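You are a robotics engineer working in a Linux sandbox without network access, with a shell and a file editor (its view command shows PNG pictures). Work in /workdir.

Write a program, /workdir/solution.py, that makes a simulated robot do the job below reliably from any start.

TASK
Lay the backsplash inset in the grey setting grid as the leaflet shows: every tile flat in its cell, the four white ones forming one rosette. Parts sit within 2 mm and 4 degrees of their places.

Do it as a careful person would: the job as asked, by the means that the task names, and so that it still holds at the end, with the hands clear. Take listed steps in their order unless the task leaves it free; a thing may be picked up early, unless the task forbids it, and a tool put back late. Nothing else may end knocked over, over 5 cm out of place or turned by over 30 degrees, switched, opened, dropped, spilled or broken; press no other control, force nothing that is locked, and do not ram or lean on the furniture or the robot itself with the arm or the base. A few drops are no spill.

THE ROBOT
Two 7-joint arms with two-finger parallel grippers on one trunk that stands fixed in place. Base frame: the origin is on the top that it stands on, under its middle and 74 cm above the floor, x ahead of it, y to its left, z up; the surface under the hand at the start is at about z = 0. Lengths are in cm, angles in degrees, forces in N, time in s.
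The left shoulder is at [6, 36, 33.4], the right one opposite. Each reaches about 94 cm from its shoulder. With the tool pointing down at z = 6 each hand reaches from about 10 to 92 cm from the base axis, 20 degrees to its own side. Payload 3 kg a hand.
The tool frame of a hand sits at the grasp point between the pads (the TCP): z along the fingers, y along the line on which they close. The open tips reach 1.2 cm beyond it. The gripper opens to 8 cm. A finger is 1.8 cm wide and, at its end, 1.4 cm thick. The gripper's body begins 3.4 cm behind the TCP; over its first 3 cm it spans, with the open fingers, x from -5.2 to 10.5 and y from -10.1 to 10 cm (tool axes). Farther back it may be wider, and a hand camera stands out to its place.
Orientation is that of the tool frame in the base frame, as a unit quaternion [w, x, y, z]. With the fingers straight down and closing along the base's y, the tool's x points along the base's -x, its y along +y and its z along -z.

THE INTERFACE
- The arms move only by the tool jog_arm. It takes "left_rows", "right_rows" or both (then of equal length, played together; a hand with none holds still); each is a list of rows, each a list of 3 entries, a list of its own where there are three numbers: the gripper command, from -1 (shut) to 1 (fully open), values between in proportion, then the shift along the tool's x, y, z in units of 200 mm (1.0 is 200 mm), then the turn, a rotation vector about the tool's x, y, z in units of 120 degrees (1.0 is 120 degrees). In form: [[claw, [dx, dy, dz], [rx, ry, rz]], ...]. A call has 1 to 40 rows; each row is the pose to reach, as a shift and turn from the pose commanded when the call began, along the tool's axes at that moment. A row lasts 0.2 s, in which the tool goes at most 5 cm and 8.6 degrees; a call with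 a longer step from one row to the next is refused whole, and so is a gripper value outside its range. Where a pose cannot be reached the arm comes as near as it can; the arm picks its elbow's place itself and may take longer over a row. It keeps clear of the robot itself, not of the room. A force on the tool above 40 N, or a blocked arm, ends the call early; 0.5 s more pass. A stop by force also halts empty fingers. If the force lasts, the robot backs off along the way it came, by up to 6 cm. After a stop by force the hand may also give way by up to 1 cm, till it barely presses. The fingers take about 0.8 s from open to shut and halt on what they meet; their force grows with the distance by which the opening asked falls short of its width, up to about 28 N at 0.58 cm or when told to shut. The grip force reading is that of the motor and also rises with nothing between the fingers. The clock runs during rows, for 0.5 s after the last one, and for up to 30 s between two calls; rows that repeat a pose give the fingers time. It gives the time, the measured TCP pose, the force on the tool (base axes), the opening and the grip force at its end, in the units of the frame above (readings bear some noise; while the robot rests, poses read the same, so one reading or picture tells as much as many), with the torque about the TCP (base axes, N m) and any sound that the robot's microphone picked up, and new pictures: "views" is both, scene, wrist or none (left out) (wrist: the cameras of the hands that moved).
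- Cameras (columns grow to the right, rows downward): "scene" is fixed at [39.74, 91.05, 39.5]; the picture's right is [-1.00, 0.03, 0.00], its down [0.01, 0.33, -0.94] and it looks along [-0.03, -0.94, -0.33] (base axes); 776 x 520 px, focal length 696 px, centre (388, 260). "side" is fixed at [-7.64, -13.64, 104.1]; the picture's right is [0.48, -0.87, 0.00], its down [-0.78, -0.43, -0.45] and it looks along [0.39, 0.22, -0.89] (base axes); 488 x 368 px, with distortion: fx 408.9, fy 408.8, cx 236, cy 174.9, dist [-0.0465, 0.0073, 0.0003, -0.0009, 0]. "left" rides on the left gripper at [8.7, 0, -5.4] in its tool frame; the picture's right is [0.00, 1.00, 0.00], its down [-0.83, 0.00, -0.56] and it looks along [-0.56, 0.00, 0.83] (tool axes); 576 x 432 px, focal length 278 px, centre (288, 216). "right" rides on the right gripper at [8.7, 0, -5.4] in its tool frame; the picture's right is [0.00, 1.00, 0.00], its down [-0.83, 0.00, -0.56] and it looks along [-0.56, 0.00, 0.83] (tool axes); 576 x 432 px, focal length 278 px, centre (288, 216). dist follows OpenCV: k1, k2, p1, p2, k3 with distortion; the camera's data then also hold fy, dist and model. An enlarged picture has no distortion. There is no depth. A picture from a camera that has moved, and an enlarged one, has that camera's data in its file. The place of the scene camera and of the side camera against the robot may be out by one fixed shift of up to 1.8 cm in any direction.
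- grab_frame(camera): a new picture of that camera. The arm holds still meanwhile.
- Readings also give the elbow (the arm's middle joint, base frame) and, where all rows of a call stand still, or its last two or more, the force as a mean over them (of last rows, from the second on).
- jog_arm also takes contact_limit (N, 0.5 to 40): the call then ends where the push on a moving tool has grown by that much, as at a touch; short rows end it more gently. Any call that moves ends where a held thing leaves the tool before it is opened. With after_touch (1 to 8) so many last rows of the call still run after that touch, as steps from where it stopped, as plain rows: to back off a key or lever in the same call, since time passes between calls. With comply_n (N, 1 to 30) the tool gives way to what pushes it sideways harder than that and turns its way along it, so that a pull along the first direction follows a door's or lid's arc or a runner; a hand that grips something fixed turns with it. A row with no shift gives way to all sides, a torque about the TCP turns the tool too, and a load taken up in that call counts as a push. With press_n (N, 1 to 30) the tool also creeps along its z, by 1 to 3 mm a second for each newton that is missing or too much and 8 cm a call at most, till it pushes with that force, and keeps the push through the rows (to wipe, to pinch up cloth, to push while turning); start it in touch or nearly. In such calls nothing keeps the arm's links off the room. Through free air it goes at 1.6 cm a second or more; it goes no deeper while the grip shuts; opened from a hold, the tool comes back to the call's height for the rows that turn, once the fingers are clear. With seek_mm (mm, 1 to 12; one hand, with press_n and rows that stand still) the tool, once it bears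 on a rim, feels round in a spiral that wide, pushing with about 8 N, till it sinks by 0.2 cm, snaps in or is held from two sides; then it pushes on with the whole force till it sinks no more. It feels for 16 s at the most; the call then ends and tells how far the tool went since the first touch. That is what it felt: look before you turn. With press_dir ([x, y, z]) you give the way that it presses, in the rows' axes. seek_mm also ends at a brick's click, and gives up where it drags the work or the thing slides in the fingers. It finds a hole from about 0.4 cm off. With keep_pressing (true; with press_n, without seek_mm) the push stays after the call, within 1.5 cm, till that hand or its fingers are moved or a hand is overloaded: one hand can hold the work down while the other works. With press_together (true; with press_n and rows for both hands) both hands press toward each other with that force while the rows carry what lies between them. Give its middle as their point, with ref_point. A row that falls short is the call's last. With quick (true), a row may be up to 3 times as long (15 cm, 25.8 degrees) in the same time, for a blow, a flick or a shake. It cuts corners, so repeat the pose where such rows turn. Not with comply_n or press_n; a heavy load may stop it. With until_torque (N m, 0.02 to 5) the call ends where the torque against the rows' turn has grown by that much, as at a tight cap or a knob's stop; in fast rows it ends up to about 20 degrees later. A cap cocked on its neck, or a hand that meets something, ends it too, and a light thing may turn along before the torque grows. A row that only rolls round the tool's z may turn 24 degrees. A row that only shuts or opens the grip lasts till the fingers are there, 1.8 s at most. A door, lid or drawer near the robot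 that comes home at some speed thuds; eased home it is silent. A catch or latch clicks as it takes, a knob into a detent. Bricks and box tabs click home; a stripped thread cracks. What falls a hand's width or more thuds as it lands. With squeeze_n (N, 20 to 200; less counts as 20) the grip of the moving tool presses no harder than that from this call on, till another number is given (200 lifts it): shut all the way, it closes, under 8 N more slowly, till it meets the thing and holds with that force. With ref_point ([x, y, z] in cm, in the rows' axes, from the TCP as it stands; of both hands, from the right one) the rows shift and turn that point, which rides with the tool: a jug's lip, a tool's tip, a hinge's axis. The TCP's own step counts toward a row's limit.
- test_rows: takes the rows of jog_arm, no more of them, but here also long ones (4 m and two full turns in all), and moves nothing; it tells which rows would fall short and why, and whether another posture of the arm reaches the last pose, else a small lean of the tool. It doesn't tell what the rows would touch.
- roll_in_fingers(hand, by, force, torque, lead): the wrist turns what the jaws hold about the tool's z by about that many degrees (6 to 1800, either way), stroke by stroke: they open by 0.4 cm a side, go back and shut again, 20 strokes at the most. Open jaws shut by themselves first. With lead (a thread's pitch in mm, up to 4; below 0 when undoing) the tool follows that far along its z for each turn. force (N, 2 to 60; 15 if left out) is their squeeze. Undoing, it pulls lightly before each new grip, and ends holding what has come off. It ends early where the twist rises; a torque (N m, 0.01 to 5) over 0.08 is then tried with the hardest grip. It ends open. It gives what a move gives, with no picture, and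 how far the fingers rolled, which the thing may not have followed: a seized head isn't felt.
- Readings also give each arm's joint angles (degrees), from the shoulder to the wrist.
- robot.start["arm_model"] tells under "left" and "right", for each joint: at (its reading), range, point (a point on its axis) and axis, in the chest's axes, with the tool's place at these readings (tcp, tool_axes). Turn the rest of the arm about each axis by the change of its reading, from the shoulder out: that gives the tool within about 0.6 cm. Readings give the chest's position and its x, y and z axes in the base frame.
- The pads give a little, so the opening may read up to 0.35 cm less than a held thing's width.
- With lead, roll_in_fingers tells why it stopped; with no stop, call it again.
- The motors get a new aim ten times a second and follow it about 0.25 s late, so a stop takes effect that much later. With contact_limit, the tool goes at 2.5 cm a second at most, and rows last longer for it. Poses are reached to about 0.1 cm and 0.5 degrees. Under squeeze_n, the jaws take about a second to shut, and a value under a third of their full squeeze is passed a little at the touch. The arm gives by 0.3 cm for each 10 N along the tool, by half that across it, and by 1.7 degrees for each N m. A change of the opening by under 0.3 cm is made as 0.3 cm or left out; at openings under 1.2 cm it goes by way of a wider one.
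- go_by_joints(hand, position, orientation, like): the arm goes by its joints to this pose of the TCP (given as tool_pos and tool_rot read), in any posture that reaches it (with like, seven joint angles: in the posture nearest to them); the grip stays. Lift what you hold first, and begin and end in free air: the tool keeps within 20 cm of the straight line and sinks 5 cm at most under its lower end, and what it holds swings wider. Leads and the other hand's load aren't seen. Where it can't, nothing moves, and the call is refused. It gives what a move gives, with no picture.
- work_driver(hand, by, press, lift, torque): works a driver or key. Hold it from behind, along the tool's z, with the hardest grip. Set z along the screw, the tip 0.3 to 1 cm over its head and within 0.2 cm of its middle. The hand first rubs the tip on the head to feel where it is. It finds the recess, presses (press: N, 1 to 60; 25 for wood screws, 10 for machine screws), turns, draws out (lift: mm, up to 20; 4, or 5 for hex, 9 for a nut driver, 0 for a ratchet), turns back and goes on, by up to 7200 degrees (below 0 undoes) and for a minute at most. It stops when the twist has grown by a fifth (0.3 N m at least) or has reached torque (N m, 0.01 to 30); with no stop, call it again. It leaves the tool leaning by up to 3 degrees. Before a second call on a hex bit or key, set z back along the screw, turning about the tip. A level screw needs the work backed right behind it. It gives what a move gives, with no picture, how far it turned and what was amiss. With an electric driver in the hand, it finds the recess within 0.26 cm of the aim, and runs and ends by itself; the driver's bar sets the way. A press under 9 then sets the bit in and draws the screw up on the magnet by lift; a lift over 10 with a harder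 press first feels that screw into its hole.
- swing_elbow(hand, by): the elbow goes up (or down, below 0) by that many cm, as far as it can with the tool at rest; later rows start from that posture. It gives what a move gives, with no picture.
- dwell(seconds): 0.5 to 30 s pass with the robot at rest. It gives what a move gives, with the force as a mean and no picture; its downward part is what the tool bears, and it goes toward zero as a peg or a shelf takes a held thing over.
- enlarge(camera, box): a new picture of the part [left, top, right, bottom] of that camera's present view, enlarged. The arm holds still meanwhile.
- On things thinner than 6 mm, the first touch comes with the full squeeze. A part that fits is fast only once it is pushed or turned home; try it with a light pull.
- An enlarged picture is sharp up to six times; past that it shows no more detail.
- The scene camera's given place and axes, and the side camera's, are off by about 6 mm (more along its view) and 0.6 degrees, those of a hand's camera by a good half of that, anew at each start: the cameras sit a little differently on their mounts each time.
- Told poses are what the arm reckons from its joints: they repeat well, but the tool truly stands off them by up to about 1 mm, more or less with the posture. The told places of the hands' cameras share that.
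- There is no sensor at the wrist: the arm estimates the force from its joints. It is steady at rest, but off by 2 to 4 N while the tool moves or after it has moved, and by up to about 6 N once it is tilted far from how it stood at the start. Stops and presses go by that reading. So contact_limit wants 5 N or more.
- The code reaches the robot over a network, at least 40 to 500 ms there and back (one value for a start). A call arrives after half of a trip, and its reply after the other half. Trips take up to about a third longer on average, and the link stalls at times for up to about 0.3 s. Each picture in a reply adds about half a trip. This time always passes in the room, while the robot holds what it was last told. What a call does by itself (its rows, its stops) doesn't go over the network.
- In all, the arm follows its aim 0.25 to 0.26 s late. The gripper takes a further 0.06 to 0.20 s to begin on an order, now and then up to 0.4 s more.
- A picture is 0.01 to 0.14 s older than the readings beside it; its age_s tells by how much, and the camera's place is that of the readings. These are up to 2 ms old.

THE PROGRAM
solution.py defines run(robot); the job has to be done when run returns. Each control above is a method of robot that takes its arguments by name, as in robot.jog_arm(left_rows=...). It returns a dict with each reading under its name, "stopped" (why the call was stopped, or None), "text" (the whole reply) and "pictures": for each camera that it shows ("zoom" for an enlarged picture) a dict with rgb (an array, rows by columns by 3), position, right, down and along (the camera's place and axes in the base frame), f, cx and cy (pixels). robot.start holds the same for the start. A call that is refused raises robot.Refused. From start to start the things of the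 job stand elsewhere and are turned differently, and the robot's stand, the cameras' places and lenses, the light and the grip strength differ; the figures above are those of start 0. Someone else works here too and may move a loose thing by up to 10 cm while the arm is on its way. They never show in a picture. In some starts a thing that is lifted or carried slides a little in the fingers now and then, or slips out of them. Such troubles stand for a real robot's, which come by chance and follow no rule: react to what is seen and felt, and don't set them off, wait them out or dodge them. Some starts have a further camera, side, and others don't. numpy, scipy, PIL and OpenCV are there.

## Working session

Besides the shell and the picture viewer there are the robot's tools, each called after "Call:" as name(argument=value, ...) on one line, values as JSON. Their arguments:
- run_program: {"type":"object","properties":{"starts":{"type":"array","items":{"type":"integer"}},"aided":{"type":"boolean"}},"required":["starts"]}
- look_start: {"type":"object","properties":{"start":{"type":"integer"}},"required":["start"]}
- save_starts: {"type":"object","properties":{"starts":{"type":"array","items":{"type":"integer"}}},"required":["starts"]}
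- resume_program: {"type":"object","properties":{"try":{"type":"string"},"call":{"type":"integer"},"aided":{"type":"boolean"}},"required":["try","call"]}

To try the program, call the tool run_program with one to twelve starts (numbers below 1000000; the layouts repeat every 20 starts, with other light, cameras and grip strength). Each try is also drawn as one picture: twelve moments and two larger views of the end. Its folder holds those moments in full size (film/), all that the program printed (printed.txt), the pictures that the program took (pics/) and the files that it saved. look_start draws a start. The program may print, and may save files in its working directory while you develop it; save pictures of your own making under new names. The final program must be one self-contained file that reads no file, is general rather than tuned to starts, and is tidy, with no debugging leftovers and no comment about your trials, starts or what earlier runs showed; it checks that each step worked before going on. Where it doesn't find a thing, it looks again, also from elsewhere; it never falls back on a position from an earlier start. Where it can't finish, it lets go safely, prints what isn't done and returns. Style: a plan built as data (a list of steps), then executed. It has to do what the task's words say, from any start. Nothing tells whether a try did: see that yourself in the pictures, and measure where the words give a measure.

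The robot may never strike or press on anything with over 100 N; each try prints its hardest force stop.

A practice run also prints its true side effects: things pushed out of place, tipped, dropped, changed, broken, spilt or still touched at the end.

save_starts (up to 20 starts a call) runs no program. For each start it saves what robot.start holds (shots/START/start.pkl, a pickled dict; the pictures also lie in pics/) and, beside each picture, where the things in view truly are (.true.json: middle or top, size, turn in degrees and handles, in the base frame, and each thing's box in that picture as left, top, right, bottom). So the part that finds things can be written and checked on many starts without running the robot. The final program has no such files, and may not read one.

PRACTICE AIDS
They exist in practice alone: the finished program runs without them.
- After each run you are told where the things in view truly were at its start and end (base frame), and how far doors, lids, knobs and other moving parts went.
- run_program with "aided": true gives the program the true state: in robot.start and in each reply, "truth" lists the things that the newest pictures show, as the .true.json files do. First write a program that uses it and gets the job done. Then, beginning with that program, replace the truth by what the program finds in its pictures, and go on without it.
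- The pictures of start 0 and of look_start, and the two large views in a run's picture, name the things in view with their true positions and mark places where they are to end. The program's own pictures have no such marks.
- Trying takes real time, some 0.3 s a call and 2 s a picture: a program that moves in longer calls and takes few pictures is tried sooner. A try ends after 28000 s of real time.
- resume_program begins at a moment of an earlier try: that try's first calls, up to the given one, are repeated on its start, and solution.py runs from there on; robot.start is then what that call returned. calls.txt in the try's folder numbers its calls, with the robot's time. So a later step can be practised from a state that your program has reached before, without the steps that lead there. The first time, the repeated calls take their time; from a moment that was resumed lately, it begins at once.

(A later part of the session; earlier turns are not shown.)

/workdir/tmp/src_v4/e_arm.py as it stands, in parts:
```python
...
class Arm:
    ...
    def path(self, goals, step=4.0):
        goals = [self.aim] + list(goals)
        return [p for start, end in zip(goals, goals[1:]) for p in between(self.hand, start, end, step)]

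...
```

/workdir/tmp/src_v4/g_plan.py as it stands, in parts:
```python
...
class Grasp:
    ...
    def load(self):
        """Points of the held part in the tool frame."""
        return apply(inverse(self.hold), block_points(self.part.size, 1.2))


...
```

Call:
run_program(starts=[20,22,24,26,27,28,29,36,11,13,14,17], aided=true)

```text
start 20: the program ran to its end; ended at 940 s after 629 calls; force stops 0; side effects: none; picture: runs/032_start20/film.png
truly, at the start (base frame, cm): rosette tile middle [13.5, 12.2, 0.5], turned 34.0 degrees; blue border tile middle [21.6, -12.2, 0.5], turned -1.0 degrees; yellow border tile middle [12.0, -11.2, 0.5], turned 27.0 degrees; red corner tile middle [17.2, 38.7, 0.5], turned -95.0 degrees; green pencil trim middle [42.8, 31.3, 0.8], turned -91.0 degrees; rosette tile middle [10.8, 23.6, 0.5], turned -86.0 degrees; blue border tile middle [24.4, -23.9, 0.5], turned -23.0 degrees; yellow border tile middle [14.8, -26.0, 0.5], turned 19.0 degrees; red corner tile middle [20.9, 23.6, 0.5], turned -77.0 degrees; green pencil trim middle [52.5, 23.7, 0.8], turned -67.0 degrees; rosette tile middle [29.6, 22.3, 0.5], turned 157.0 degrees; blue border tile middle [33.3, -18.1, 0.5], turned -1.0 degrees; yellow border tile middle [29.0, -12.0, 0.5], turned 13.0 degrees; red corner tile middle [38.4, 30.1, 0.5], turned -67.0 degrees; green pencil trim middle [40.8, -20.5, 0.8], turned -90.0 degrees; rosette tile middle [22.7, 30.6, 0.5], turned -106.0 degrees
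truly, at the end (base frame, cm): rosette tile middle [31.6, 6.4, 2.0], turned -180.0 degrees; blue border tile middle [27.7, 6.4, 2.0], turned -90.0 degrees; yellow border tile middle [27.7, 1.2, 2.0], turned 91.0 degrees; red corner tile middle [40.7, -2.7, 2.0], turned -90.0 degrees; green pencil trim middle [33.3, 12.5, 2.3], turned 0.0 degrees; rosette tile middle [36.8, 1.2, 2.0], turned 0.0 degrees; blue border tile middle [31.6, -2.8, 2.0], turned 0.0 degrees; yellow border tile middle [36.8, -2.8, 2.0], turned 0.0 degrees; red corner tile middle [27.7, 10.4, 2.0], turned -90.0 degrees; green pencil trim middle [25.4, 2.9, 2.3], turned -90.0 degrees; rosette tile middle [36.8, 6.3, 2.0], turned 90.0 degrees; blue border tile middle [40.8, 1.3, 2.0], turned 90.0 degrees; yellow border tile middle [40.7, 6.4, 2.0], turned 90.0 degrees; red corner tile middle [27.7, -2.7, 2.0], turned 0.0 degrees; green pencil trim middle [43.0, 4.7, 2.3], turned -90.0 degrees; rosette tile middle [31.6, 1.2, 2.0], turned -90.0 degrees
While trying to lay rosette 4: the right arm stopped: stopped in row 1 (right hand): the held thing left the tool; the commanded pose is now the measured one.
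While trying to lay trim 4: the trim part does not lie flat in its cell.
The inset is laid.

start 22: the program ran to its end; ended at 947 s after 610 calls; force stops 0; side effects: none; picture: runs/032_start22/film.png
truly, at the start (base frame, cm): rosette tile middle [15.9, 10.6, 0.5], turned -27.0 degrees; blue border tile middle [17.9, -7.3, 0.5], turned 8.0 degrees; yellow border tile middle [22.1, -17.7, 0.5], turned -5.0 degrees; red corner tile middle [16.7, 35.8, 0.5], turned -106.0 degrees; green pencil trim middle [42.6, 28.3, 0.8], turned -91.0 degrees; rosette tile middle [22.7, 21.3, 0.5], turned -65.0 degrees; blue border tile middle [14.5, -20.1, 0.5], turned 35.0 degrees; yellow border tile middle [20.1, -31.6, 0.5], turned -36.0 degrees; red corner tile middle [23.8, 32.5, 0.5], turned -67.0 degrees; green pencil trim middle [54.7, 27.4, 0.8], turned -112.0 degrees; rosette tile middle [31.9, 21.6, 0.5], turned 173.0 degrees; blue border tile middle [33.6, -18.9, 0.5], turned 10.0 degrees; yellow border tile middle [31.8, -13.0, 0.5], turned 20.0 degrees; red corner tile middle [28.3, 32.0, 0.5], turned -80.0 degrees; green pencil trim middle [40.4, -20.2, 0.8], turned -84.0 degrees; rosette tile middle [35.5, 30.6, 0.5], turned -97.0 degrees
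truly, at the end (base frame, cm): rosette tile middle [36.7, 1.3, 2.0], turned 0.0 degrees; blue border tile middle [27.7, 6.3, 2.0], turned -90.0 degrees; yellow border tile middle [27.6, 1.2, 2.0], turned 90.0 degrees; red corner tile middle [40.8, -2.8, 2.0], turned -90.0 degrees; green pencil trim middle [33.4, 12.6, 2.3], turned 0.0 degrees; rosette tile middle [31.6, 6.3, 2.0], turned 180.0 degrees; blue border tile middle [31.6, -2.7, 2.0], turned 1.0 degrees; yellow border tile middle [36.8, -2.7, 2.0], turned 0.0 degrees; red corner tile middle [27.6, -2.7, 2.0], turned -180.0 degrees; green pencil trim middle [25.4, 2.9, 2.3], turned -90.0 degrees; rosette tile middle [36.7, 6.4, 2.0], turned 90.0 degrees; blue border tile middle [40.7, 1.2, 2.0], turned 90.0 degrees; yellow border tile middle [40.8, 6.3, 2.0], turned 90.0 degrees; red corner tile middle [27.6, 10.3, 2.0], turned -180.0 degrees; green pencil trim middle [43.0, 4.7, 2.3], turned -90.0 degrees; rosette tile middle [31.6, 1.2, 2.0], turned -90.0 degrees
While trying to lay rosette 3: the right arm stopped: stopped in row 4 (right hand): the held thing left the tool; the commanded pose is now the measured one.
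While trying to lay blue 2: the blue part is not where it was seen.
While trying to lay yellow 4: the yellow part does not lie flat in its cell.
The inset is laid.

start 24: the program ran to its end; ended at 891 s after 575 calls; force stops 0; side effects: none; picture: runs/032_start24/film.png
truly, at the start (base frame, cm): rosette tile middle [13.4, 14.6, 0.5], turned -25.0 degrees; blue border tile middle [23.5, -10.8, 0.5], turned -11.0 degrees; yellow border tile middle [14.7, -11.4, 0.5], turned 21.0 degrees; red corner tile middle [17.9, 35.6, 0.5], turned -80.0 degrees; green pencil trim middle [44.4, 31.5, 0.8], turned -89.0 degrees; rosette tile middle [21.0, 26.4, 0.5], turned -82.0 degrees; blue border tile middle [20.7, -22.9, 0.5], turned 13.0 degrees; yellow border tile middle [10.8, -23.8, 0.5], turned 26.0 degrees; red corner tile middle [39.9, 31.4, 0.5], turned -103.0 degrees; green pencil trim middle [54.2, 28.8, 0.8], turned -114.0 degrees; rosette tile middle [31.6, 21.3, 0.5], turned -166.0 degrees; blue border tile middle [22.7, -16.9, 0.5], turned 16.0 degrees; yellow border tile middle [32.6, -11.4, 0.5], turned 3.0 degrees; red corner tile middle [27.6, 37.0, 0.5], turned -92.0 degrees; green pencil trim middle [41.8, -21.0, 0.8], turned -85.0 degrees; rosette tile middle [29.9, 30.7, 0.5], turned -77.0 degrees
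truly, at the end (base frame, cm): rosette tile middle [31.6, 1.2, 2.0], turned -90.0 degrees; blue border tile middle [40.7, 1.3, 2.0], turned 90.0 degrees; yellow border tile middle [40.7, 6.4, 2.0], turned 91.0 degrees; red corner tile middle [40.8, -2.7, 2.0], turned -90.0 degrees; green pencil trim middle [33.3, 12.6, 2.3], turned 0.0 degrees; rosette tile middle [36.8, 1.2, 2.0], turned 0.0 degrees; blue border tile middle [27.7, 6.4, 2.0], turned 90.0 degrees; yellow border tile middle [36.7, -2.7, 2.0], turned 0.0 degrees; red corner tile middle [40.8, 10.3, 2.0], turned 180.0 degrees; green pencil trim middle [25.4, 2.9, 2.3], turned -90.0 degrees; rosette tile middle [36.8, 6.4, 2.0], turned 90.0 degrees; blue border tile middle [36.8, 10.3, 2.0], turned 0.0 degrees; yellow border tile middle [27.7, 1.3, 2.0], turned -90.0 degrees; red corner tile middle [27.6, -2.8, 2.0], turned -90.0 degrees; green pencil trim middle [42.9, 4.7, 2.3], turned -90.0 degrees; rosette tile middle [31.6, 6.4, 2.0], turned -180.0 degrees
The inset is laid.

start 26: the program ran to its end; ended at 1087 s after 722 calls; force stops 0; side effects: none; picture: runs/032_start26/film.png
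truly, at the start (base frame, cm): rosette tile middle [16.9, 19.3, 0.5], turned 6.0 degrees; blue border tile middle [19.7, -11.0, 0.5], turned 32.0 degrees; yellow border tile middle [17.1, -19.5, 0.5], turned 8.0 degrees; red corner tile middle [19.8, 37.2, 0.5], turned -97.0 degrees; green pencil trim middle [43.6, 26.3, 0.8], turned -83.0 degrees; rosette tile middle [17.6, 30.5, 0.5], turned -73.0 degrees; blue border tile middle [10.0, -16.8, 0.5], turned -23.0 degrees; yellow border tile middle [18.0, -29.8, 0.5], turned -21.0 degrees; red corner tile middle [28.1, 36.6, 0.5], turned -88.0 degrees; green pencil trim middle [48.5, 25.2, 0.8], turned -90.0 degrees; rosette tile middle [25.8, 22.0, 0.5], turned -164.0 degrees; blue border tile middle [30.6, -17.3, 0.5], turned -14.0 degrees; yellow border tile middle [27.2, -12.5, 0.5], turned -1.0 degrees; red corner tile middle [36.1, 38.3, 0.5], turned -71.0 degrees; green pencil trim middle [39.5, -19.5, 0.8], turned -98.0 degrees; rosette tile middle [31.0, 30.8, 0.5], turned -105.0 degrees
truly, at the end (base frame, cm): rosette tile middle [31.6, 1.3, 2.0], turned -91.0 degrees; blue border tile middle [31.7, -2.7, 2.0], turned 0.0 degrees; yellow border tile middle [40.7, 6.4, 2.0], turned 90.0 degrees; red corner tile middle [40.8, -2.7, 2.0], turned -180.0 degrees; green pencil trim middle [43.0, 4.7, 2.3], turned -90.0 degrees; rosette tile middle [36.8, 1.2, 2.0], turned 0.0 degrees; blue border tile middle [36.7, 10.3, 2.0], turned 0.0 degrees; yellow border tile middle [36.8, -2.8, 2.0], turned 0.0 degrees; red corner tile middle [27.6, 10.3, 2.0], turned -90.0 degrees; green pencil trim middle [35.1, -5.0, 2.3], turned -180.0 degrees; rosette tile middle [36.8, 6.4, 2.0], turned 91.0 degrees; blue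 border tile middle [40.7, 1.2, 2.0], turned 91.0 degrees; yellow border tile middle [31.6, 10.3, 2.0], turned 0.0 degrees; red corner tile middle [27.6, -2.7, 2.0], turned 90.0 degrees; green pencil trim middle [33.4, 12.6, 2.3], turned 0.0 degrees; rosette tile middle [31.6, 6.4, 2.0], turned -180.0 degrees
While trying to lay rosette 3: the right arm stopped: stopped in row 6 (right hand): the held thing left the tool; the commanded pose is now the measured one.
While trying to lay trim 3: the trim part is not where it was seen.
While trying to lay trim 3: the right arm stopped: stopped in row 4 (right hand): the held thing left the tool; the commanded pose is now the measured one.
While trying to lay trim 4: the trim part does not lie flat in its cell.
The inset is laid.

start 27: the program ran to its end; ended at 779 s after 568 calls; force stops 0; side effects: none; picture: runs/032_start27/film.png
truly, at the start (base frame, cm): rosette tile middle [19.7, 19.6, 0.5], turned 9.0 degrees; blue border tile middle [17.9, -9.5, 0.5], turned 27.0 degrees; yellow border tile middle [25.6, -13.9, 0.5], turned -8.0 degrees; red corner tile middle [17.6, 36.6, 0.5], turned -63.0 degrees; green pencil trim middle [43.3, 28.6, 0.8], turned -90.0 degrees; rosette tile middle [21.1, 28.9, 0.5], turned -75.0 degrees; blue border tile middle [23.0, -21.2, 0.5], turned 21.0 degrees; yellow border tile middle [37.0, -35.0, 0.5], turned 8.0 degrees; red corner tile middle [22.1, 37.5, 0.5], turned -91.0 degrees; green pencil trim middle [48.0, 28.8, 0.8], turned -90.0 degrees; rosette tile middle [30.4, 22.0, 0.5], turned -166.0 degrees; blue border tile middle [34.5, -17.7, 0.5], turned -21.0 degrees; yellow border tile middle [34.3, -13.0, 0.5], turned 1.0 degrees;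 red corner tile middle [27.4, 33.8, 0.5], turned -90.0 degrees; green pencil trim middle [41.4, -22.3, 0.8], turned -88.0 degrees; rosette tile middle [37.3, 30.0, 0.5], turned -113.0 degrees
truly, at the end (base frame, cm): rosette tile middle [36.7, 6.4, 2.0], turned 90.0 degrees; blue border tile middle [31.6, -2.8, 2.0], turned 0.0 degrees; yellow border tile middle [31.6, 10.3, 2.0], turned 1.0 degrees; red corner tile middle [40.8, -2.7, 2.0], turned -90.0 degrees; green pencil trim middle [33.3, 12.6, 2.3], turned 0.0 degrees; rosette tile middle [36.8, 1.3, 2.0], turned 0.0 degrees; blue border tile middle [27.6, 6.3, 2.0], turned -90.0 degrees; yellow border tile middle [36.8, -2.7, 2.0], turned 0.0 degrees; red corner tile middle [27.7, -2.7, 2.0], turned 180.0 degrees; green pencil trim middle [35.1, -5.0, 2.3], turned 0.0 degrees; rosette tile middle [31.7, 6.4, 2.0], turned -180.0 degrees; blue border tile middle [40.7, 1.2, 2.0], turned 90.0 degrees; yellow border tile middle [27.6, 1.2, 2.0], turned 90.0 degrees; red corner tile middle [27.7, 10.3, 2.0], turned -90.0 degrees; green pencil trim middle [25.4, 3.0, 2.3], turned -90.0 degrees; rosette tile middle [31.6, 1.2, 2.0], turned -90.0 degrees
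While trying to lay rosette 1: the right arm stopped: stopped in row 13 (right hand): the held thing left the tool; the commanded pose is now the measured one.
While trying to lay red 4: the right arm stopped: stopped in row 4 (right hand): the held thing left the tool; the commanded pose is now the measured one.
The inset is laid.

start 28: the program ran to its end; ended at 789 s after 596 calls; force stops 0; side effects: none; picture: runs/032_start28/film.png
truly, at the start (base frame, cm): rosette tile middle [18.3, 22.1, 0.5], turned 33.0 degrees; blue border tile middle [14.2, 0.3, 0.5], turned 37.0 degrees; yellow border tile middle [13.8, -11.7, 0.5], turned -31.0 degrees; red corner tile middle [21.9, 37.3, 0.5], turned -106.0 degrees; green pencil trim middle [43.5, 29.5, 0.8], turned -92.0 degrees; rosette tile middle [17.1, 30.4, 0.5], turned -91.0 degrees; blue border tile middle [21.7, -23.9, 0.5], turned 15.0 degrees; yellow border tile middle [10.0, -17.6, 0.5], turned 0.0 degrees; red corner tile middle [36.1, 30.5, 0.5], turned -82.0 degrees; green pencil trim middle [47.6, 28.4, 0.8], turned -90.0 degrees; rosette tile middle [30.2, 21.2, 0.5], turned 169.0 degrees; blue border tile middle [32.3, -18.3, 0.5], turned 0.0 degrees; yellow border tile middle [32.7, -13.3, 0.5], turned -6.0 degrees; red corner tile middle [30.8, 37.2, 0.5], turned -60.0 degrees; green pencil trim middle [40.6, -20.9, 0.8], turned -103.0 degrees; rosette tile middle [26.4, 30.2, 0.5], turned -86.0 degrees
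truly, at the end (base frame, cm): rosette tile middle [31.6, 1.3, 2.0], turned -90.0 degrees; blue border tile middle [31.6, -2.7, 2.0], turned 1.0 degrees; yellow border tile middle [36.8, -2.7, 2.0], turned 0.0 degrees; red corner tile middle [40.7, -2.7, 2.0], turned -179.0 degrees; green pencil trim middle [35.1, -5.0, 2.3], turned -180.0 degrees; rosette tile middle [36.8, 1.3, 2.0], turned 0.0 degrees; blue border tile middle [27.6, 6.4, 2.0], turned 90.0 degrees; yellow border tile middle [27.6, 1.2, 2.0], turned -90.0 degrees; red corner tile middle [27.7, 10.3, 2.0], turned -89.0 degrees; green pencil trim middle [25.4, 2.9, 2.3], turned -90.0 degrees; rosette tile middle [36.8, 6.4, 2.0], turned 90.0 degrees; blue border tile middle [40.7, 1.3, 2.0], turned 90.0 degrees; yellow border tile middle [31.6, 10.3, 2.0], turned 1.0 degrees; red corner tile middle [27.6, -2.7, 2.0], turned -91.0 degrees; green pencil trim middle [43.0, 4.7, 2.3], turned -90.0 degrees; rosette tile middle [31.6, 6.4, 2.0], turned -180.0 degrees
While trying to lay rosette 1: the fingers closed to 0.0 cm on the rosette part.
The inset is laid.

start 29: the program ran to its end; ended at 883 s after 582 calls; force stops 0; side effects: none; picture: runs/032_start29/film.png
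truly, at the start (base frame, cm): rosette tile middle [16.3, 19.9, 0.5], turned -10.0 degrees; blue border tile middle [15.6, -4.9, 0.5], turned 4.0 degrees; yellow border tile middle [17.9, -15.8, 0.5], turned 32.0 degrees; red corner tile middle [16.8, 37.0, 0.5], turned -67.0 degrees; green pencil trim middle [43.9, 30.5, 0.8], turned -92.0 degrees; rosette tile middle [22.7, 30.1, 0.5], turned -67.0 degrees; blue border tile middle [13.2, -23.1, 0.5], turned 0.0 degrees; yellow border tile middle [24.5, -31.9, 0.5], turned 20.0 degrees; red corner tile middle [26.9, 37.5, 0.5], turned -90.0 degrees; green pencil trim middle [47.9, 26.5, 0.8], turned -93.0 degrees; rosette tile middle [27.2, 21.3, 0.5], turned 170.0 degrees; blue border tile middle [28.2, -19.8, 0.5], turned 1.0 degrees; yellow border tile middle [27.3, -11.9, 0.5], turned -4.0 degrees; red corner tile middle [22.4, 36.4, 0.5], turned -64.0 degrees; green pencil trim middle [41.9, -19.1, 0.8], turned -93.0 degrees; rosette tile middle [32.6, 30.9, 0.5], turned -89.0 degrees
truly, at the end (base frame, cm): rosette tile middle [31.6, 1.3, 2.0], turned -90.0 degrees; blue border tile middle [27.6, 6.4, 2.0], turned 90.0 degrees; yellow border tile middle [36.8, -2.7, 2.0], turned 180.0 degrees; red corner tile middle [40.7, -2.7, 2.0], turned -90.0 degrees; green pencil trim middle [25.4, 3.0, 2.3], turned -90.0 degrees; rosette tile middle [36.8, 1.3, 2.0], turned 0.0 degrees; blue border tile middle [31.7, -2.7, 2.0], turned 0.0 degrees; yellow border tile middle [27.6, 1.2, 2.0], turned 90.0 degrees; red corner tile middle [27.7, 10.4, 2.0], turned -179.0 degrees; green pencil trim middle [33.3, 12.6, 2.3], turned 0.0 degrees; rosette tile middle [36.8, 6.4, 2.0], turned 90.0 degrees; blue border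 tile middle [36.8, 10.4, 2.0], turned 0.0 degrees; yellow border tile middle [31.6, 10.3, 2.0], turned 0.0 degrees; red corner tile middle [27.6, -2.7, 2.0], turned 180.0 degrees; green pencil trim middle [42.9, 4.7, 2.3], turned -90.0 degrees; rosette tile middle [31.7, 6.4, 2.0], turned 180.0 degrees
While trying to lay yellow 1: the yellow part is not where it was seen.
The inset is laid.

start 36: the program ran to its end; ended at 923 s after 651 calls; force stops 0; side effects: none; picture: runs/032_start36/film.png
truly, at the start (base frame, cm): rosette tile middle [18.8, 19.1, 0.5], turned 18.0 degrees; blue border tile middle [14.3, -0.3, 0.5], turned -29.0 degrees; yellow border tile middle [25.6, -12.0, 0.5], turned -14.0 degrees; red corner tile middle [9.4, 24.8, 0.5], turned -56.0 degrees; green pencil trim middle [42.6, 29.4, 0.8], turned -89.0 degrees; rosette tile middle [17.4, 30.6, 0.5], turned -77.0 degrees; blue border tile middle [23.9, -21.2, 0.5], turned 26.0 degrees; yellow border tile middle [17.0, -25.9, 0.5], turned -38.0 degrees; red corner tile middle [35.6, 32.3, 0.5], turned -83.0 degrees; green pencil trim middle [47.6, 26.7, 0.8], turned -90.0 degrees; rosette tile middle [31.0, 22.9, 0.5], turned 174.0 degrees; blue border tile middle [32.9, -18.3, 0.5], turned 2.0 degrees; yellow border tile middle [32.6, -12.1, 0.5], turned -14.0 degrees; red corner tile middle [27.1, 38.2, 0.5], turned -108.0 degrees; green pencil trim middle [40.3, -22.3, 0.8], turned -80.0 degrees; rosette tile middle [26.0, 29.9, 0.5], turned -77.0 degrees
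truly, at the end (base frame, cm): rosette tile middle [31.6, 1.2, 2.0], turned -90.0 degrees; blue border tile middle [31.6, -2.7, 2.0], turned -1.0 degrees; yellow border tile middle [40.7, 6.3, 2.0], turned 90.0 degrees; red corner tile middle [40.7, -2.7, 2.0], turned -90.0 degrees; green pencil trim middle [25.4, 2.9, 2.3], turned -90.0 degrees; rosette tile middle [36.7, 1.3, 2.0], turned 0.0 degrees; blue border tile middle [36.7, 10.3, 2.0], turned 0.0 degrees; yellow border tile middle [36.7, -2.7, 2.0], turned 0.0 degrees; red corner tile middle [27.7, 10.3, 2.0], turned -90.0 degrees; green pencil trim middle [35.1, -5.0, 2.3], turned 180.0 degrees; rosette tile middle [36.8, 6.3, 2.0], turned 90.0 degrees; blue border tile middle [40.7, 1.2, 2.0], turned 90.0 degrees; yellow border tile middle [31.6, 10.3, 2.0], turned 0.0 degrees; red corner tile middle [27.6, -2.7, 2.0], turned 180.0 degrees; green pencil trim middle [33.4, 12.6, 2.3], turned 0.0 degrees; rosette tile middle [31.6, 6.4, 2.0], turned 180.0 degrees
While trying to lay red 4: the right arm stopped: stopped in row 6 (right hand): the held thing left the tool; the commanded pose is now the measured one.
While trying to lay trim 2: the trim part is not where it was seen.
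The inset is laid.

start 11: the program ran to its end; ended at 850 s after 593 calls; force stops 0; side effects: none; picture: runs/032_start11/film.png
truly, at the start (base frame, cm): rosette tile middle [19.8, 17.9, 0.5], turned 31.0 degrees; blue border tile middle [17.4, -10.6, 0.5], turned -20.0 degrees; yellow border tile middle [24.8, -18.6, 0.5], turned -8.0 degrees; red corner tile middle [10.5, 24.5, 0.5], turned -112.0 degrees; green pencil trim middle [43.8, 27.1, 0.8], turned -88.0 degrees; rosette tile middle [16.7, 29.1, 0.5], turned -108.0 degrees; blue border tile middle [12.6, -17.0, 0.5], turned 29.0 degrees; yellow border tile middle [22.5, -27.9, 0.5], turned 10.0 degrees; red corner tile middle [31.7, 31.0, 0.5], turned -90.0 degrees; green pencil trim middle [47.2, 26.4, 0.8], turned -90.0 degrees; rosette tile middle [31.8, 21.5, 0.5], turned -158.0 degrees; blue border tile middle [32.5, -18.8, 0.5], turned 2.0 degrees; yellow border tile middle [29.9, -11.0, 0.5], turned 3.0 degrees; red corner tile middle [40.8, 39.0, 0.5], turned -94.0 degrees; green pencil trim middle [38.6, -22.3, 0.8], turned -96.0 degrees; rosette tile middle [24.0, 30.6, 0.5], turned -95.0 degrees
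truly, at the end (base frame, cm): rosette tile middle [36.8, 6.4, 2.0], turned 90.0 degrees; blue border tile middle [36.7, 10.3, 2.0], turned 0.0 degrees; yellow border tile middle [31.6, 10.3, 2.0], turned 0.0 degrees; red corner tile middle [40.8, -2.7, 2.0], turned -180.0 degrees; green pencil trim middle [35.1, -5.0, 2.3], turned 0.0 degrees; rosette tile middle [36.8, 1.2, 2.0], turned -1.0 degrees; blue border tile middle [27.7, 6.4, 2.0], turned -90.0 degrees; yellow border tile middle [40.7, 6.4, 2.0], turned 90.0 degrees; red corner tile middle [27.7, -2.7, 2.0], turned -90.0 degrees; green pencil trim middle [25.4, 3.0, 2.3], turned -90.0 degrees; rosette tile middle [31.7, 6.4, 2.0], turned -180.0 degrees; blue border tile middle [40.7, 1.2, 2.0], turned 89.0 degrees; yellow border tile middle [36.8, -2.8, 2.0], turned 0.0 degrees; red corner tile middle [40.7, 10.3, 2.0], turned 179.0 degrees; green pencil trim middle [33.3, 12.6, 2.3], turned 0.0 degrees; rosette tile middle [31.6, 1.2, 2.0], turned -90.0 degrees
While trying to lay trim 4: the right arm stopped: stopped in row 5 (right hand): the held thing left the tool; the commanded pose is now the measured one.
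The inset is laid.

start 13: the program ran to its end; ended at 872 s after 595 calls; force stops 0; side effects: none; picture: runs/032_start13/film.png
truly, at the start (base frame, cm): rosette tile middle [16.8, 16.4, 0.5], turned -22.0 degrees; blue border tile middle [11.6, -2.4, 0.5], turned 7.0 degrees; yellow border tile middle [12.4, -15.9, 0.5], turned -39.0 degrees; red corner tile middle [13.1, 26.1, 0.5], turned -94.0 degrees; green pencil trim middle [43.4, 26.3, 0.8], turned -95.0 degrees; rosette tile middle [21.1, 25.2, 0.5], turned -114.0 degrees; blue border tile middle [20.9, -22.2, 0.5], turned 14.0 degrees; yellow border tile middle [15.9, -27.7, 0.5], turned 7.0 degrees; red corner tile middle [24.2, 38.2, 0.5], turned -110.0 degrees; green pencil trim middle [48.4, 30.2, 0.8], turned -88.0 degrees; rosette tile middle [29.8, 21.8, 0.5], turned 172.0 degrees; blue border tile middle [28.6, -17.6, 0.5], turned -21.0 degrees; yellow border tile middle [22.8, -11.5, 0.5], turned 1.0 degrees; red corner tile middle [38.0, 37.7, 0.5], turned -86.0 degrees; green pencil trim middle [40.3, -24.0, 0.8], turned -86.0 degrees; rosette tile middle [32.1, 30.7, 0.5], turned -109.0 degrees
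truly, at the end (base frame, cm): rosette tile middle [36.8, 6.4, 2.0], turned 90.0 degrees; blue border tile middle [31.6, -2.8, 2.0], turned 0.0 degrees; yellow border tile middle [31.6, 10.4, 2.0], turned 0.0 degrees; red corner tile middle [40.7, -2.7, 2.0], turned -180.0 degrees; green pencil trim middle [25.5, 2.9, 2.3], turned -90.0 degrees; rosette tile middle [36.8, 1.2, 2.0], turned -1.0 degrees; blue border tile middle [27.7, 6.3, 2.0], turned 91.0 degrees; yellow border tile middle [36.7, -2.7, 2.0], turned 0.0 degrees; red corner tile middle [27.7, -2.7, 2.0], turned 180.0 degrees; green pencil trim middle [35.1, -5.0, 2.3], turned -180.0 degrees; rosette tile middle [31.6, 1.2, 2.0], turned -90.0 degrees; blue border tile middle [40.7, 1.2, 2.0], turned -90.0 degrees; yellow border tile middle [27.7, 1.2, 2.0], turned -90.0 degrees; red corner tile middle [27.7, 10.4, 2.0], turned -90.0 degrees; green pencil trim middle [33.3, 12.6, 2.3], turned 0.0 degrees; rosette tile middle [31.6, 6.4, 2.0], turned -180.0 degrees
While trying to lay rosette 1: the right arm stopped: stopped in row 1 (right hand): the held thing left the tool; the commanded pose is now the measured one.
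The inset is laid.

start 14: the program ran to its end; ended at 1096 s after 602 calls; force stops 0; side effects: none; picture: runs/032_start14/film.png
truly, at the start (base frame, cm): rosette tile middle [17.4, 22.0, 0.5], turned 22.0 degrees; blue border tile middle [15.9, 0.5, 0.5], turned 4.0 degrees; yellow border tile middle [16.7, -8.2, 0.5], turned -26.0 degrees; red corner tile middle [25.6, 30.2, 0.5], turned -86.0 degrees; green pencil trim middle [42.5, 28.8, 0.8], turned -94.0 degrees; rosette tile middle [17.3, 31.3, 0.5], turned -87.0 degrees; blue border tile middle [25.4, -21.2, 0.5], turned 7.0 degrees; yellow border tile middle [16.6, -24.2, 0.5], turned 34.0 degrees; red corner tile middle [37.5, 29.9, 0.5], turned -109.0 degrees; green pencil trim middle [48.4, 29.6, 0.8], turned -90.0 degrees; rosette tile middle [25.0, 22.2, 0.5], turned 166.0 degrees; blue border tile middle [35.2, -17.5, 0.5], turned -17.0 degrees; yellow border tile middle [32.0, -12.7, 0.5], turned -2.0 degrees; red corner tile middle [31.2, 29.6, 0.5], turned -101.0 degrees; green pencil trim middle [41.4, -19.5, 0.8], turned -97.0 degrees; rosette tile middle [32.1, 22.3, 0.5], turned -94.0 degrees
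truly, at the end (base frame, cm): rosette tile middle [31.7, 1.2, 2.0], turned -90.0 degrees; blue border tile middle [31.6, -2.8, 2.0], turned 0.0 degrees; yellow border tile middle [27.6, 1.2, 2.0], turned 90.0 degrees; red corner tile middle [40.7, -2.7, 2.0], turned 180.0 degrees; green pencil trim middle [25.4, 2.9, 2.3], turned -90.0 degrees; rosette tile middle [36.7, 1.3, 2.0], turned 0.0 degrees; blue border tile middle [36.8, 10.3, 2.0], turned 0.0 degrees; yellow border tile middle [36.7, -2.8, 2.0], turned 0.0 degrees; red corner tile middle [27.6, -2.7, 2.0], turned -90.0 degrees; green pencil trim middle [35.1, -5.0, 2.3], turned -180.0 degrees; rosette tile middle [36.7, 6.4, 2.0], turned 90.0 degrees; blue border tile middle [40.8, 1.2, 2.0], turned 90.0 degrees; yellow border tile middle [31.7, 10.3, 2.0], turned 0.0 degrees; red corner tile middle [27.7, 10.4, 2.0], turned -90.0 degrees; green pencil trim middle [43.0, 4.7, 2.3], turned -90.0 degrees; rosette tile middle [31.6, 6.4, 2.0], turned -180.0 degrees
While trying to lay yellow 4: the yellow part has slid in the fingers.
The inset is laid.

start 17: the program ran to its end; ended at 1056 s after 609 calls; force stops 0; side effects: none; picture: runs/032_start17/film.png
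truly, at the start (base frame, cm): rosette tile middle [17.3, 13.6, 0.5], turned -2.0 degrees; blue border tile middle [17.6, -5.8, 0.5], turned 18.0 degrees; yellow border tile middle [14.2, -15.9, 0.5], turned 11.0 degrees; red corner tile middle [17.6, 37.6, 0.5], turned -123.0 degrees; green pencil trim middle [43.9, 28.8, 0.8], turned -90.0 degrees; rosette tile middle [21.6, 27.0, 0.5], turned -109.0 degrees; blue border tile middle [25.1, -15.5, 0.5], turned 14.0 degrees; yellow border tile middle [15.4, -27.5, 0.5], turned -35.0 degrees; red corner tile middle [28.2, 32.3, 0.5], turned -59.0 degrees; green pencil trim middle [52.2, 31.4, 0.8], turned -98.0 degrees; rosette tile middle [32.8, 20.7, 0.5], turned 179.0 degrees; blue border tile middle [33.2, -17.7, 0.5], turned 2.0 degrees; yellow border tile middle [33.3, -12.5, 0.5], turned -16.0 degrees; red corner tile middle [26.9, 38.6, 0.5], turned -85.0 degrees; green pencil trim middle [40.5, -19.8, 0.8], turned -84.0 degrees; rosette tile middle [36.4, 30.6, 0.5], turned -71.0 degrees
truly, at the end (base frame, cm): rosette tile middle [36.8, 6.4, 2.0], turned 90.0 degrees; blue border tile middle [36.8, 10.3, 2.0], turned 0.0 degrees; yellow border tile middle [40.7, 6.4, 2.0], turned 90.0 degrees; red corner tile middle [40.7, -2.7, 2.0], turned -179.0 degrees; green pencil trim middle [33.4, 12.6, 2.3], turned 0.0 degrees; rosette tile middle [36.8, 1.2, 2.0], turned 0.0 degrees; blue border tile middle [27.7, 6.4, 2.0], turned -90.0 degrees; yellow border tile middle [36.8, -2.7, 2.0], turned 0.0 degrees; red corner tile middle [27.7, 10.4, 2.0], turned -90.0 degrees; green pencil trim middle [35.1, -5.0, 2.3], turned -180.0 degrees; rosette tile middle [31.6, 6.4, 2.0], turned 180.0 degrees; blue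 border tile middle [40.8, 1.2, 2.0], turned 90.0 degrees; yellow border tile middle [31.6, 10.3, 2.0], turned 0.0 degrees; red corner tile middle [27.6, -2.7, 2.0], turned -179.0 degrees; green pencil trim middle [43.0, 4.7, 2.3], turned -90.0 degrees; rosette tile middle [31.6, 1.2, 2.0], turned -90.0 degrees
While trying to lay rosette 1: the fingers closed to 0.0 cm on the rosette part.
While trying to lay trim 1: the right arm stopped: stopped in row 2 (right hand): the held thing left the tool; the commanded pose is now the measured one.
The inset is laid.
```

```bash
cd /workdir && ls runs/032_start26 | tail -12 && python3 - <<'E'
import pickle,glob,numpy as np
d=pickle.load(open(sorted(glob.glob('runs/032_start26/v*.pkl'))[-1],'rb'))
for t in d['truth'][:3]: print(t)
print([t['name'] for t in d['truth']])
E
```

```text
v087_aim_at.pkl
v088_pick.pkl
v089_carry_in.pkl
v090_aim_at.pkl
v091_aim_at.pkl
v092_pick.pkl
v093_carry_in.pkl
v094_search.pkl
v095_search.pkl
v096_search.pkl
v097_inspect.pkl
v098_inspect.pkl
{'name': 'rosette tile', 'centre': [31.6, 1.3, 2.0], 'size': [4.8, 4.8, 1.0], 'yaw': -91.0, 'tilt': 0, 'foot_top_z': [1.5, 2.5]}
{'name': 'blue border tile', 'centre': [31.7, -2.7, 2.0], 'size': [4.8, 2.4, 1.0], 'yaw': 0.0, 'tilt': 0, 'foot_top_z': [1.5, 2.5]}
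{'name': 'yellow border tile', 'centre': [40.7, 6.4, 2.0], 'size': [4.8, 2.4, 1.0], 'yaw': 90.0, 'tilt': 0, 'foot_top_z': [1.5, 2.5]}
['rosette tile', 'blue border tile', 'yellow border tile', 'red corner tile', 'green pencil trim', 'rosette tile', 'blue border tile', 'yellow border tile', 'red corner tile', 'green pencil trim', 'rosette tile', 'blue border tile', 'yellow border tile', 'red corner tile', 'green pencil trim', 'rosette tile']
```

View /workdir/runs/032_start26/film.png

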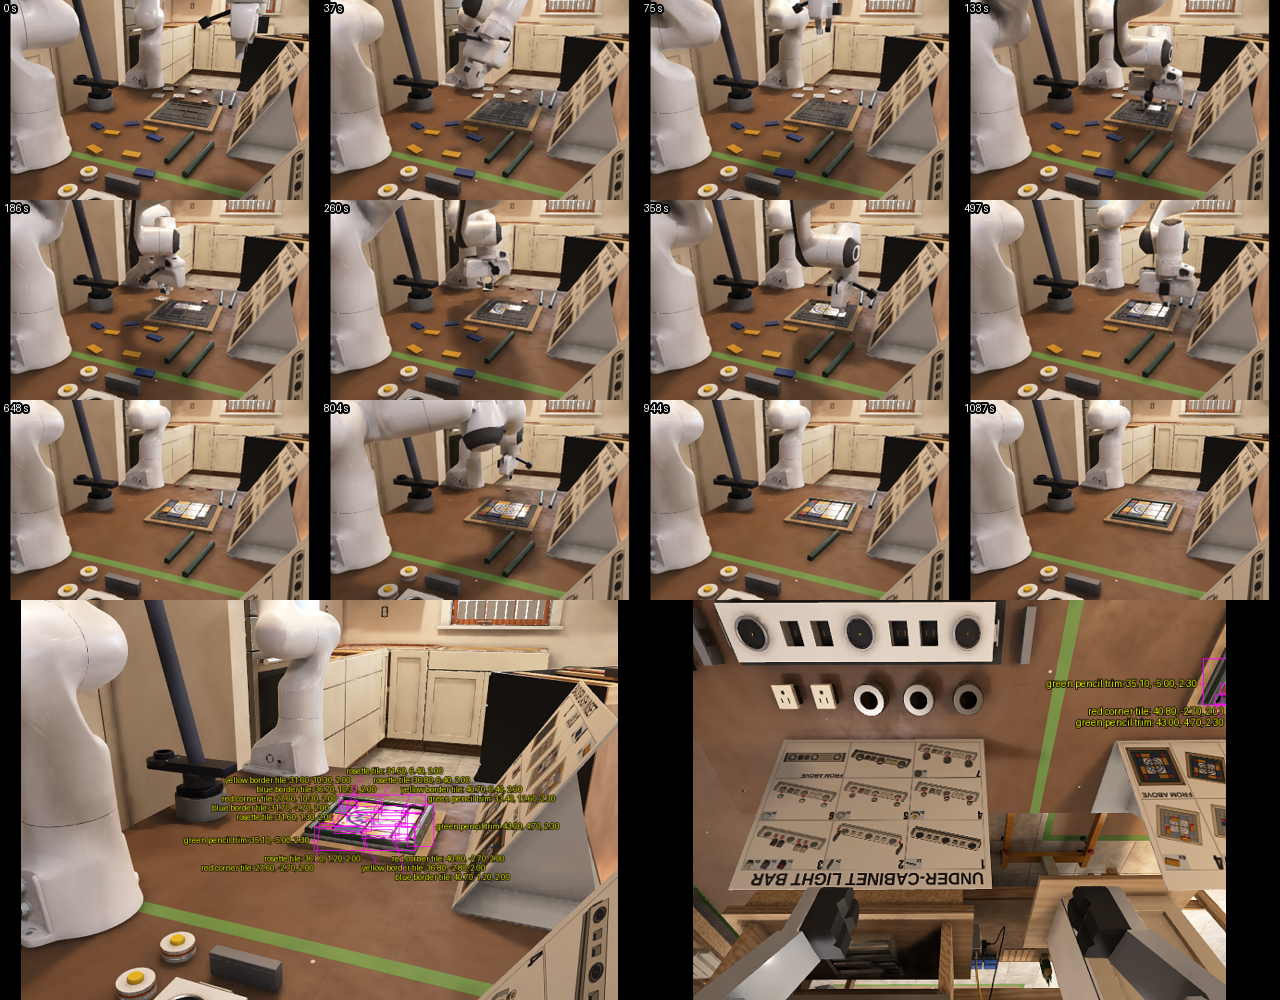

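```bash
cd /workdir && ls runs/032_start26 | grep -v pkl; ls runs/032_start26/pics | tail -6; cat runs/032_start26/pics/$(ls runs/032_start26/pics | grep json | grep -v true | tail -1); echo; cat dev.py | head -40
```

```text
calls.txt
film
film.png
log.txt
pics
printed.txt
solution.py
759_left.json
759_left.png
773_left.json
773_left.png
776_left.json
776_left.png
{"position": [22.8, 10.54, 19.78], "right": [0.5001, 0.8659, -0.0005], "down": [0.7154, -0.4128, 0.5638], "along": [0.4881, -0.2823, -0.8259], "f": 278.5, "cx": 288.0, "cy": 216.0, "age_s": 0.046}
import glob,pickle,json,time,sys,os
exec(''.join(open(f).read() for f in sorted(glob.glob('/workdir/src/*.py'))))
np.set_printoptions(precision=3,suppress=True,linewidth=170)
def ld(f): return pickle.load(open(f,'rb'))
def truth(i): return json.load(open(f'/workdir/shots/{i}/pics/000_scene.true.json'))['things']
KIND={'ros':'rosette','blu':'blue','yel':'yellow','red':'red','gre':'trim'}
def montage(L,cols,name='/workdir/tmp/m.png'):
    L=[np.clip(x,0,255).astype(np.uint8) for x in L]
    while len(L)%cols: L.append(L[0]*0)
    cv2.imwrite(name,np.vstack([np.hstack(L[i:i+cols]) for i in range(0,len(L),cols)])[:,:,::-1])
def V(f,m=None,op=None):
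    p=ld(f)
    if 'tcp' not in p:
        R=np.stack([p['right'],p['down'],p['along']],1)@CAMERA_AXES.T; p['tcp']=np.array(p['position'])-R@CAMERA_AT
    return View(p,p['tcp'],p.get('opening',8) if op is None else op,p['mount'] if m is None else m)
def draw(v,kind,frame,k=2,marks=True,crop=None,rolled=0):
    part=Part(kind,frame,rolled=rolled)
    img=cv2.resize(v.rgb,None,fx=k,fy=k,interpolation=cv2.INTER_CUBIC).clip(0,255).astype(np.uint8)
    for a,b in (block_outline(part.size,apply(inverse(frame),v.eye)) if rolled else glaze_outline(kind,apply(inverse(frame),v.eye))):
        p=(v.project(apply(frame,[a,b]))*k-0.5)*16
        cv2.line(img,tuple(p[0].astype(int)),tuple(p[1].astype(int)),(0,255,0),1,cv2.LINE_AA,4)
    if marks:
        mk=edge_marks(v,part,0.12)
        for p in mk.pixels[mk.found]: cv2.circle(img,tuple(((p*k-0.5)*16).astype(int)),20,(255,0,255),-1,cv2.LINE_AA,4)
    if crop:
        c=(v.project(apply(frame,(0,0,0.7)))*k).astype(int); img=cv2.copyMakeBorder(img,*[crop]*4,cv2.BORDER_CONSTANT)
        c=np.clip(c,0,np.array(v.rgb.shape[1::-1])*k).astype(int); img=img[c[1]:c[1]+2*crop,c[0]:c[0]+2*crop]
    return img
```

```bash
cd /workdir && cat > endview.py <<'E'
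import sys,glob,json,os,numpy as np,cv2
L=[]
for d in sorted(glob.glob(f'runs/{sys.argv[1]}_*'),key=os.path.getmtime):
    fs=sorted((f for f in glob.glob(d+'/pics/*.json') if 'true' not in f),key=lambda f:int(os.path.basename(f).split('_')[0]))
    best=None
    for f in fs[-2:]:
        j=json.load(open(f))
        if best is None or j['along'][2]<best[0]['along'][2]: best=(j,f)
    j,f=best; img=cv2.imread(f[:-4]+'png')
    n=330; s=np.linspace(12.5,-12.5,n); X,Y=np.meshgrid(34.2+s,3.8+s,indexing='ij')
    P=np.dstack([X,Y,np.full_like(X,2.5)])-j['position']; a=P@j['along']
    u=(j['cx']+j['f']*(P@j['right'])/a-0.5).astype(np.float32); v=(j['cy']+j['f']*(P@j['down'])/a-0.5).astype(np.float32)
    im=cv2.remap(img,u,v,cv2.INTER_CUBIC); cv2.putText(im,d.split('start')[1],(2,13),0,0.5,(255,255,255),2); L.append(im)
while len(L)%4: L.append(L[0]*0)
cv2.imwrite('tmp/end.png',np.vstack([np.hstack(L[i:i+4]) for i in range(0,len(L),4)]))
E
python3 endview.py 032
```

```text
(no output)
```

View /workdir/tmp/end.png

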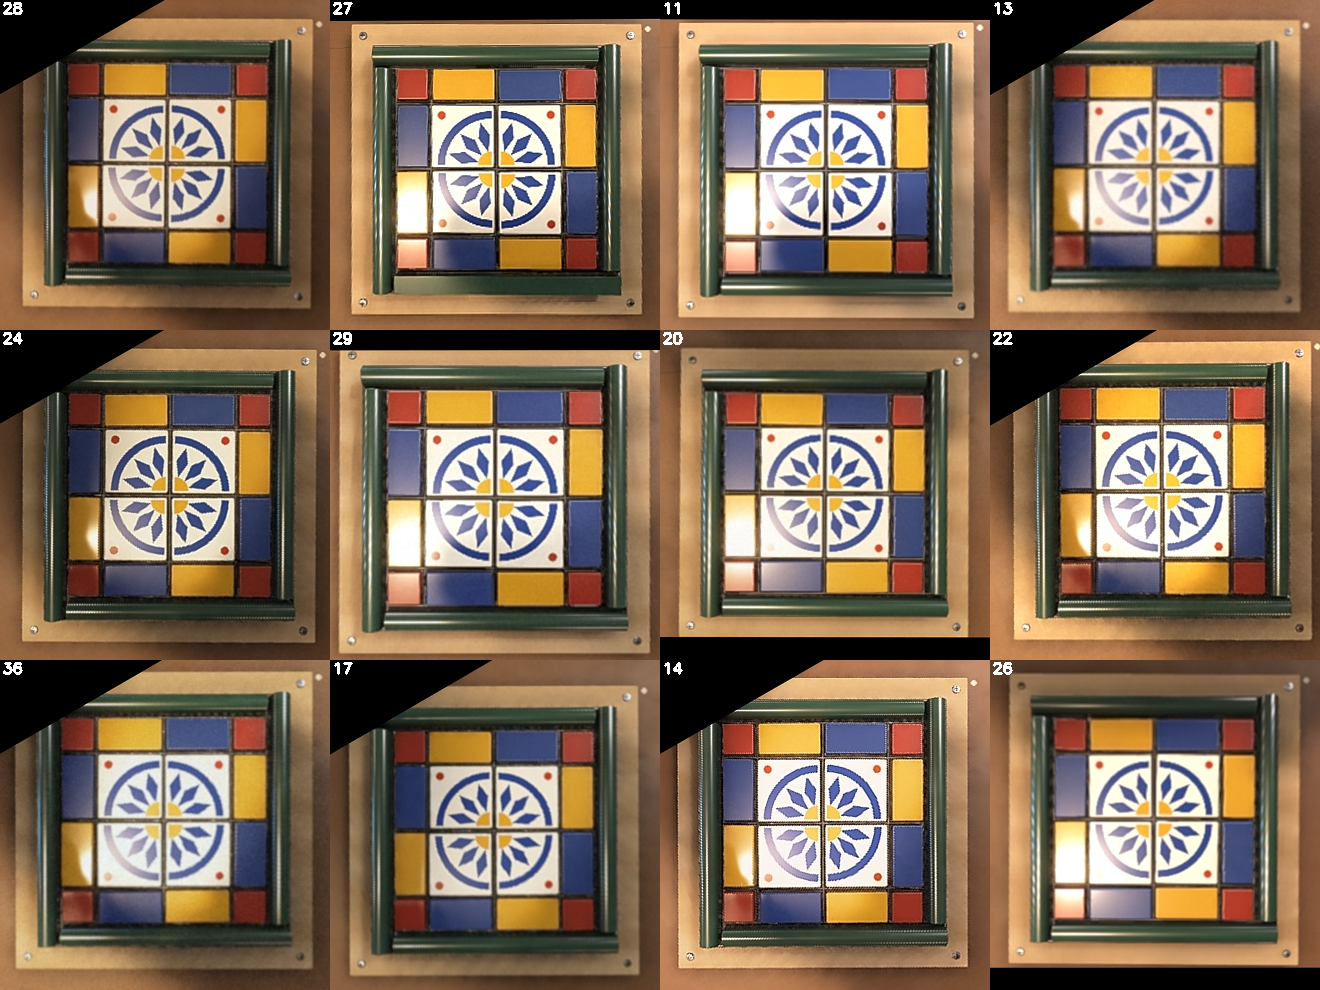

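```bash
cd /workdir && python3 - <<'E'
import pickle,glob,numpy as np,cv2
for r in sorted(glob.glob('runs/032_*')):
    d=pickle.load(open(sorted(glob.glob(r+'/v*.pkl'))[-1],'rb'))
    print(r,[(t['name'][:3],t['centre'],t['tilt']) for t in d['truth'] if t['tilt']>1])
fs=sorted(glob.glob('runs/032_start27/v*.pkl'))
print([f.split('/')[-1] for f in fs[-18:]])
for f in fs:
    d=pickle.load(open(f,'rb'))
    x=[(t['centre'],t['yaw'],t['tilt']) for t in d['truth'] if t['name'][:3]=='gre' and t['tilt']>2]
    if x: print(f[-18:],d['step'],x)
ims=[pickle.load(open(f,'rb'))['rgb'] for f in fs[-2:]]
cv2.imwrite('tmp/m.png',np.hstack(ims)[:,:,::-1])
E
```

```text
runs/032_start11 []
runs/032_start13 []
runs/032_start14 []
runs/032_start17 []
runs/032_start20 []
runs/032_start22 []
runs/032_start24 []
runs/032_start26 []
runs/032_start27 [('gre', [25.4, 3.0, 2.3], 180)]
runs/032_start28 []
runs/032_start29 []
runs/032_start36 []
['v070_search.pkl', 'v071_aim_at.pkl', 'v072_pick.pkl', 'v073_carry_in.pkl', 'v074_aim_at.pkl', 'v075_pick.pkl', 'v076_carry_in.pkl', 'v077_aim_at.pkl', 'v078_pick.pkl', 'v079_carry_in.pkl', 'v080_aim_at.pkl', 'v081_pick.pkl', 'v082_carry_in.pkl', 'v083_aim_at.pkl', 'v084_pick.pkl', 'v085_carry_in.pkl', 'v086_inspect.pkl', 'v087_inspect.pkl']
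27/v066_search.pkl ('red', 3) [([38.9, -21.2, 0.8], -92.0, 164)]
27/v067_search.pkl ('red', 3) [([38.9, -21.2, 0.8], -92.0, 164)]
27/v068_aim_at.pkl ('red', 3) [([38.9, -21.2, 0.8], -92.0, 164)]
27/v069_search.pkl ('red', 3) [([38.7, -21.2, 0.8], -92.0, 180)]
27/v070_search.pkl ('red', 3) [([38.7, -21.2, 0.8], -92.0, 180)]
27/v071_aim_at.pkl ('red', 3) [([38.7, -21.2, 0.8], -92.0, 180)]
rt27/v072_pick.pkl ('red', 3) [([38.7, -21.2, 0.8], -92.0, 180)]
/v073_carry_in.pkl ('red', 3) [([38.7, -21.2, 0.8], -92.0, 180)]
27/v074_aim_at.pkl ('trim', 0) [([38.7, -21.2, 0.8], -92.0, 180)]
rt27/v075_pick.pkl ('trim', 0) [([38.7, -21.2, 0.8], -92.0, 180)]
/v076_carry_in.pkl ('trim', 0) [([38.7, -21.2, 0.8], -92.0, 180)]
27/v077_aim_at.pkl ('trim', 1) [([38.7, -21.2, 0.8], -92.0, 180)]
rt27/v078_pick.pkl ('trim', 1) [([38.7, -21.2, 0.8], -92.0, 180)]
/v079_carry_in.pkl ('trim', 1) [([38.7, -21.2, 0.8], -92.0, 180)]
27/v080_aim_at.pkl ('trim', 2) [([38.7, -21.2, 0.8], -92.0, 180)]
rt27/v081_pick.pkl ('trim', 2) [([38.7, -21.2, 0.8], -91.0, 180)]
/v082_carry_in.pkl ('trim', 2) [([25.4, 2.8, 4.6], -90.0, 179)]
27/v083_aim_at.pkl ('trim', 3) [([25.4, 3.0, 2.3], -90.0, 180)]
rt27/v084_pick.pkl ('trim', 3) [([25.4, 3.0, 2.3], -90.0, 180)]
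/v085_carry_in.pkl ('trim', 3) [([25.4, 3.0, 2.3], -90.0, 180)]
7/v086_inspect.pkl ('trim', 3) [([25.4, 3.0, 2.3], -90.0, 180)]
7/v087_inspect.pkl ('trim', 3) [([25.4, 3.0, 2.3], -90.0, 180)]
```

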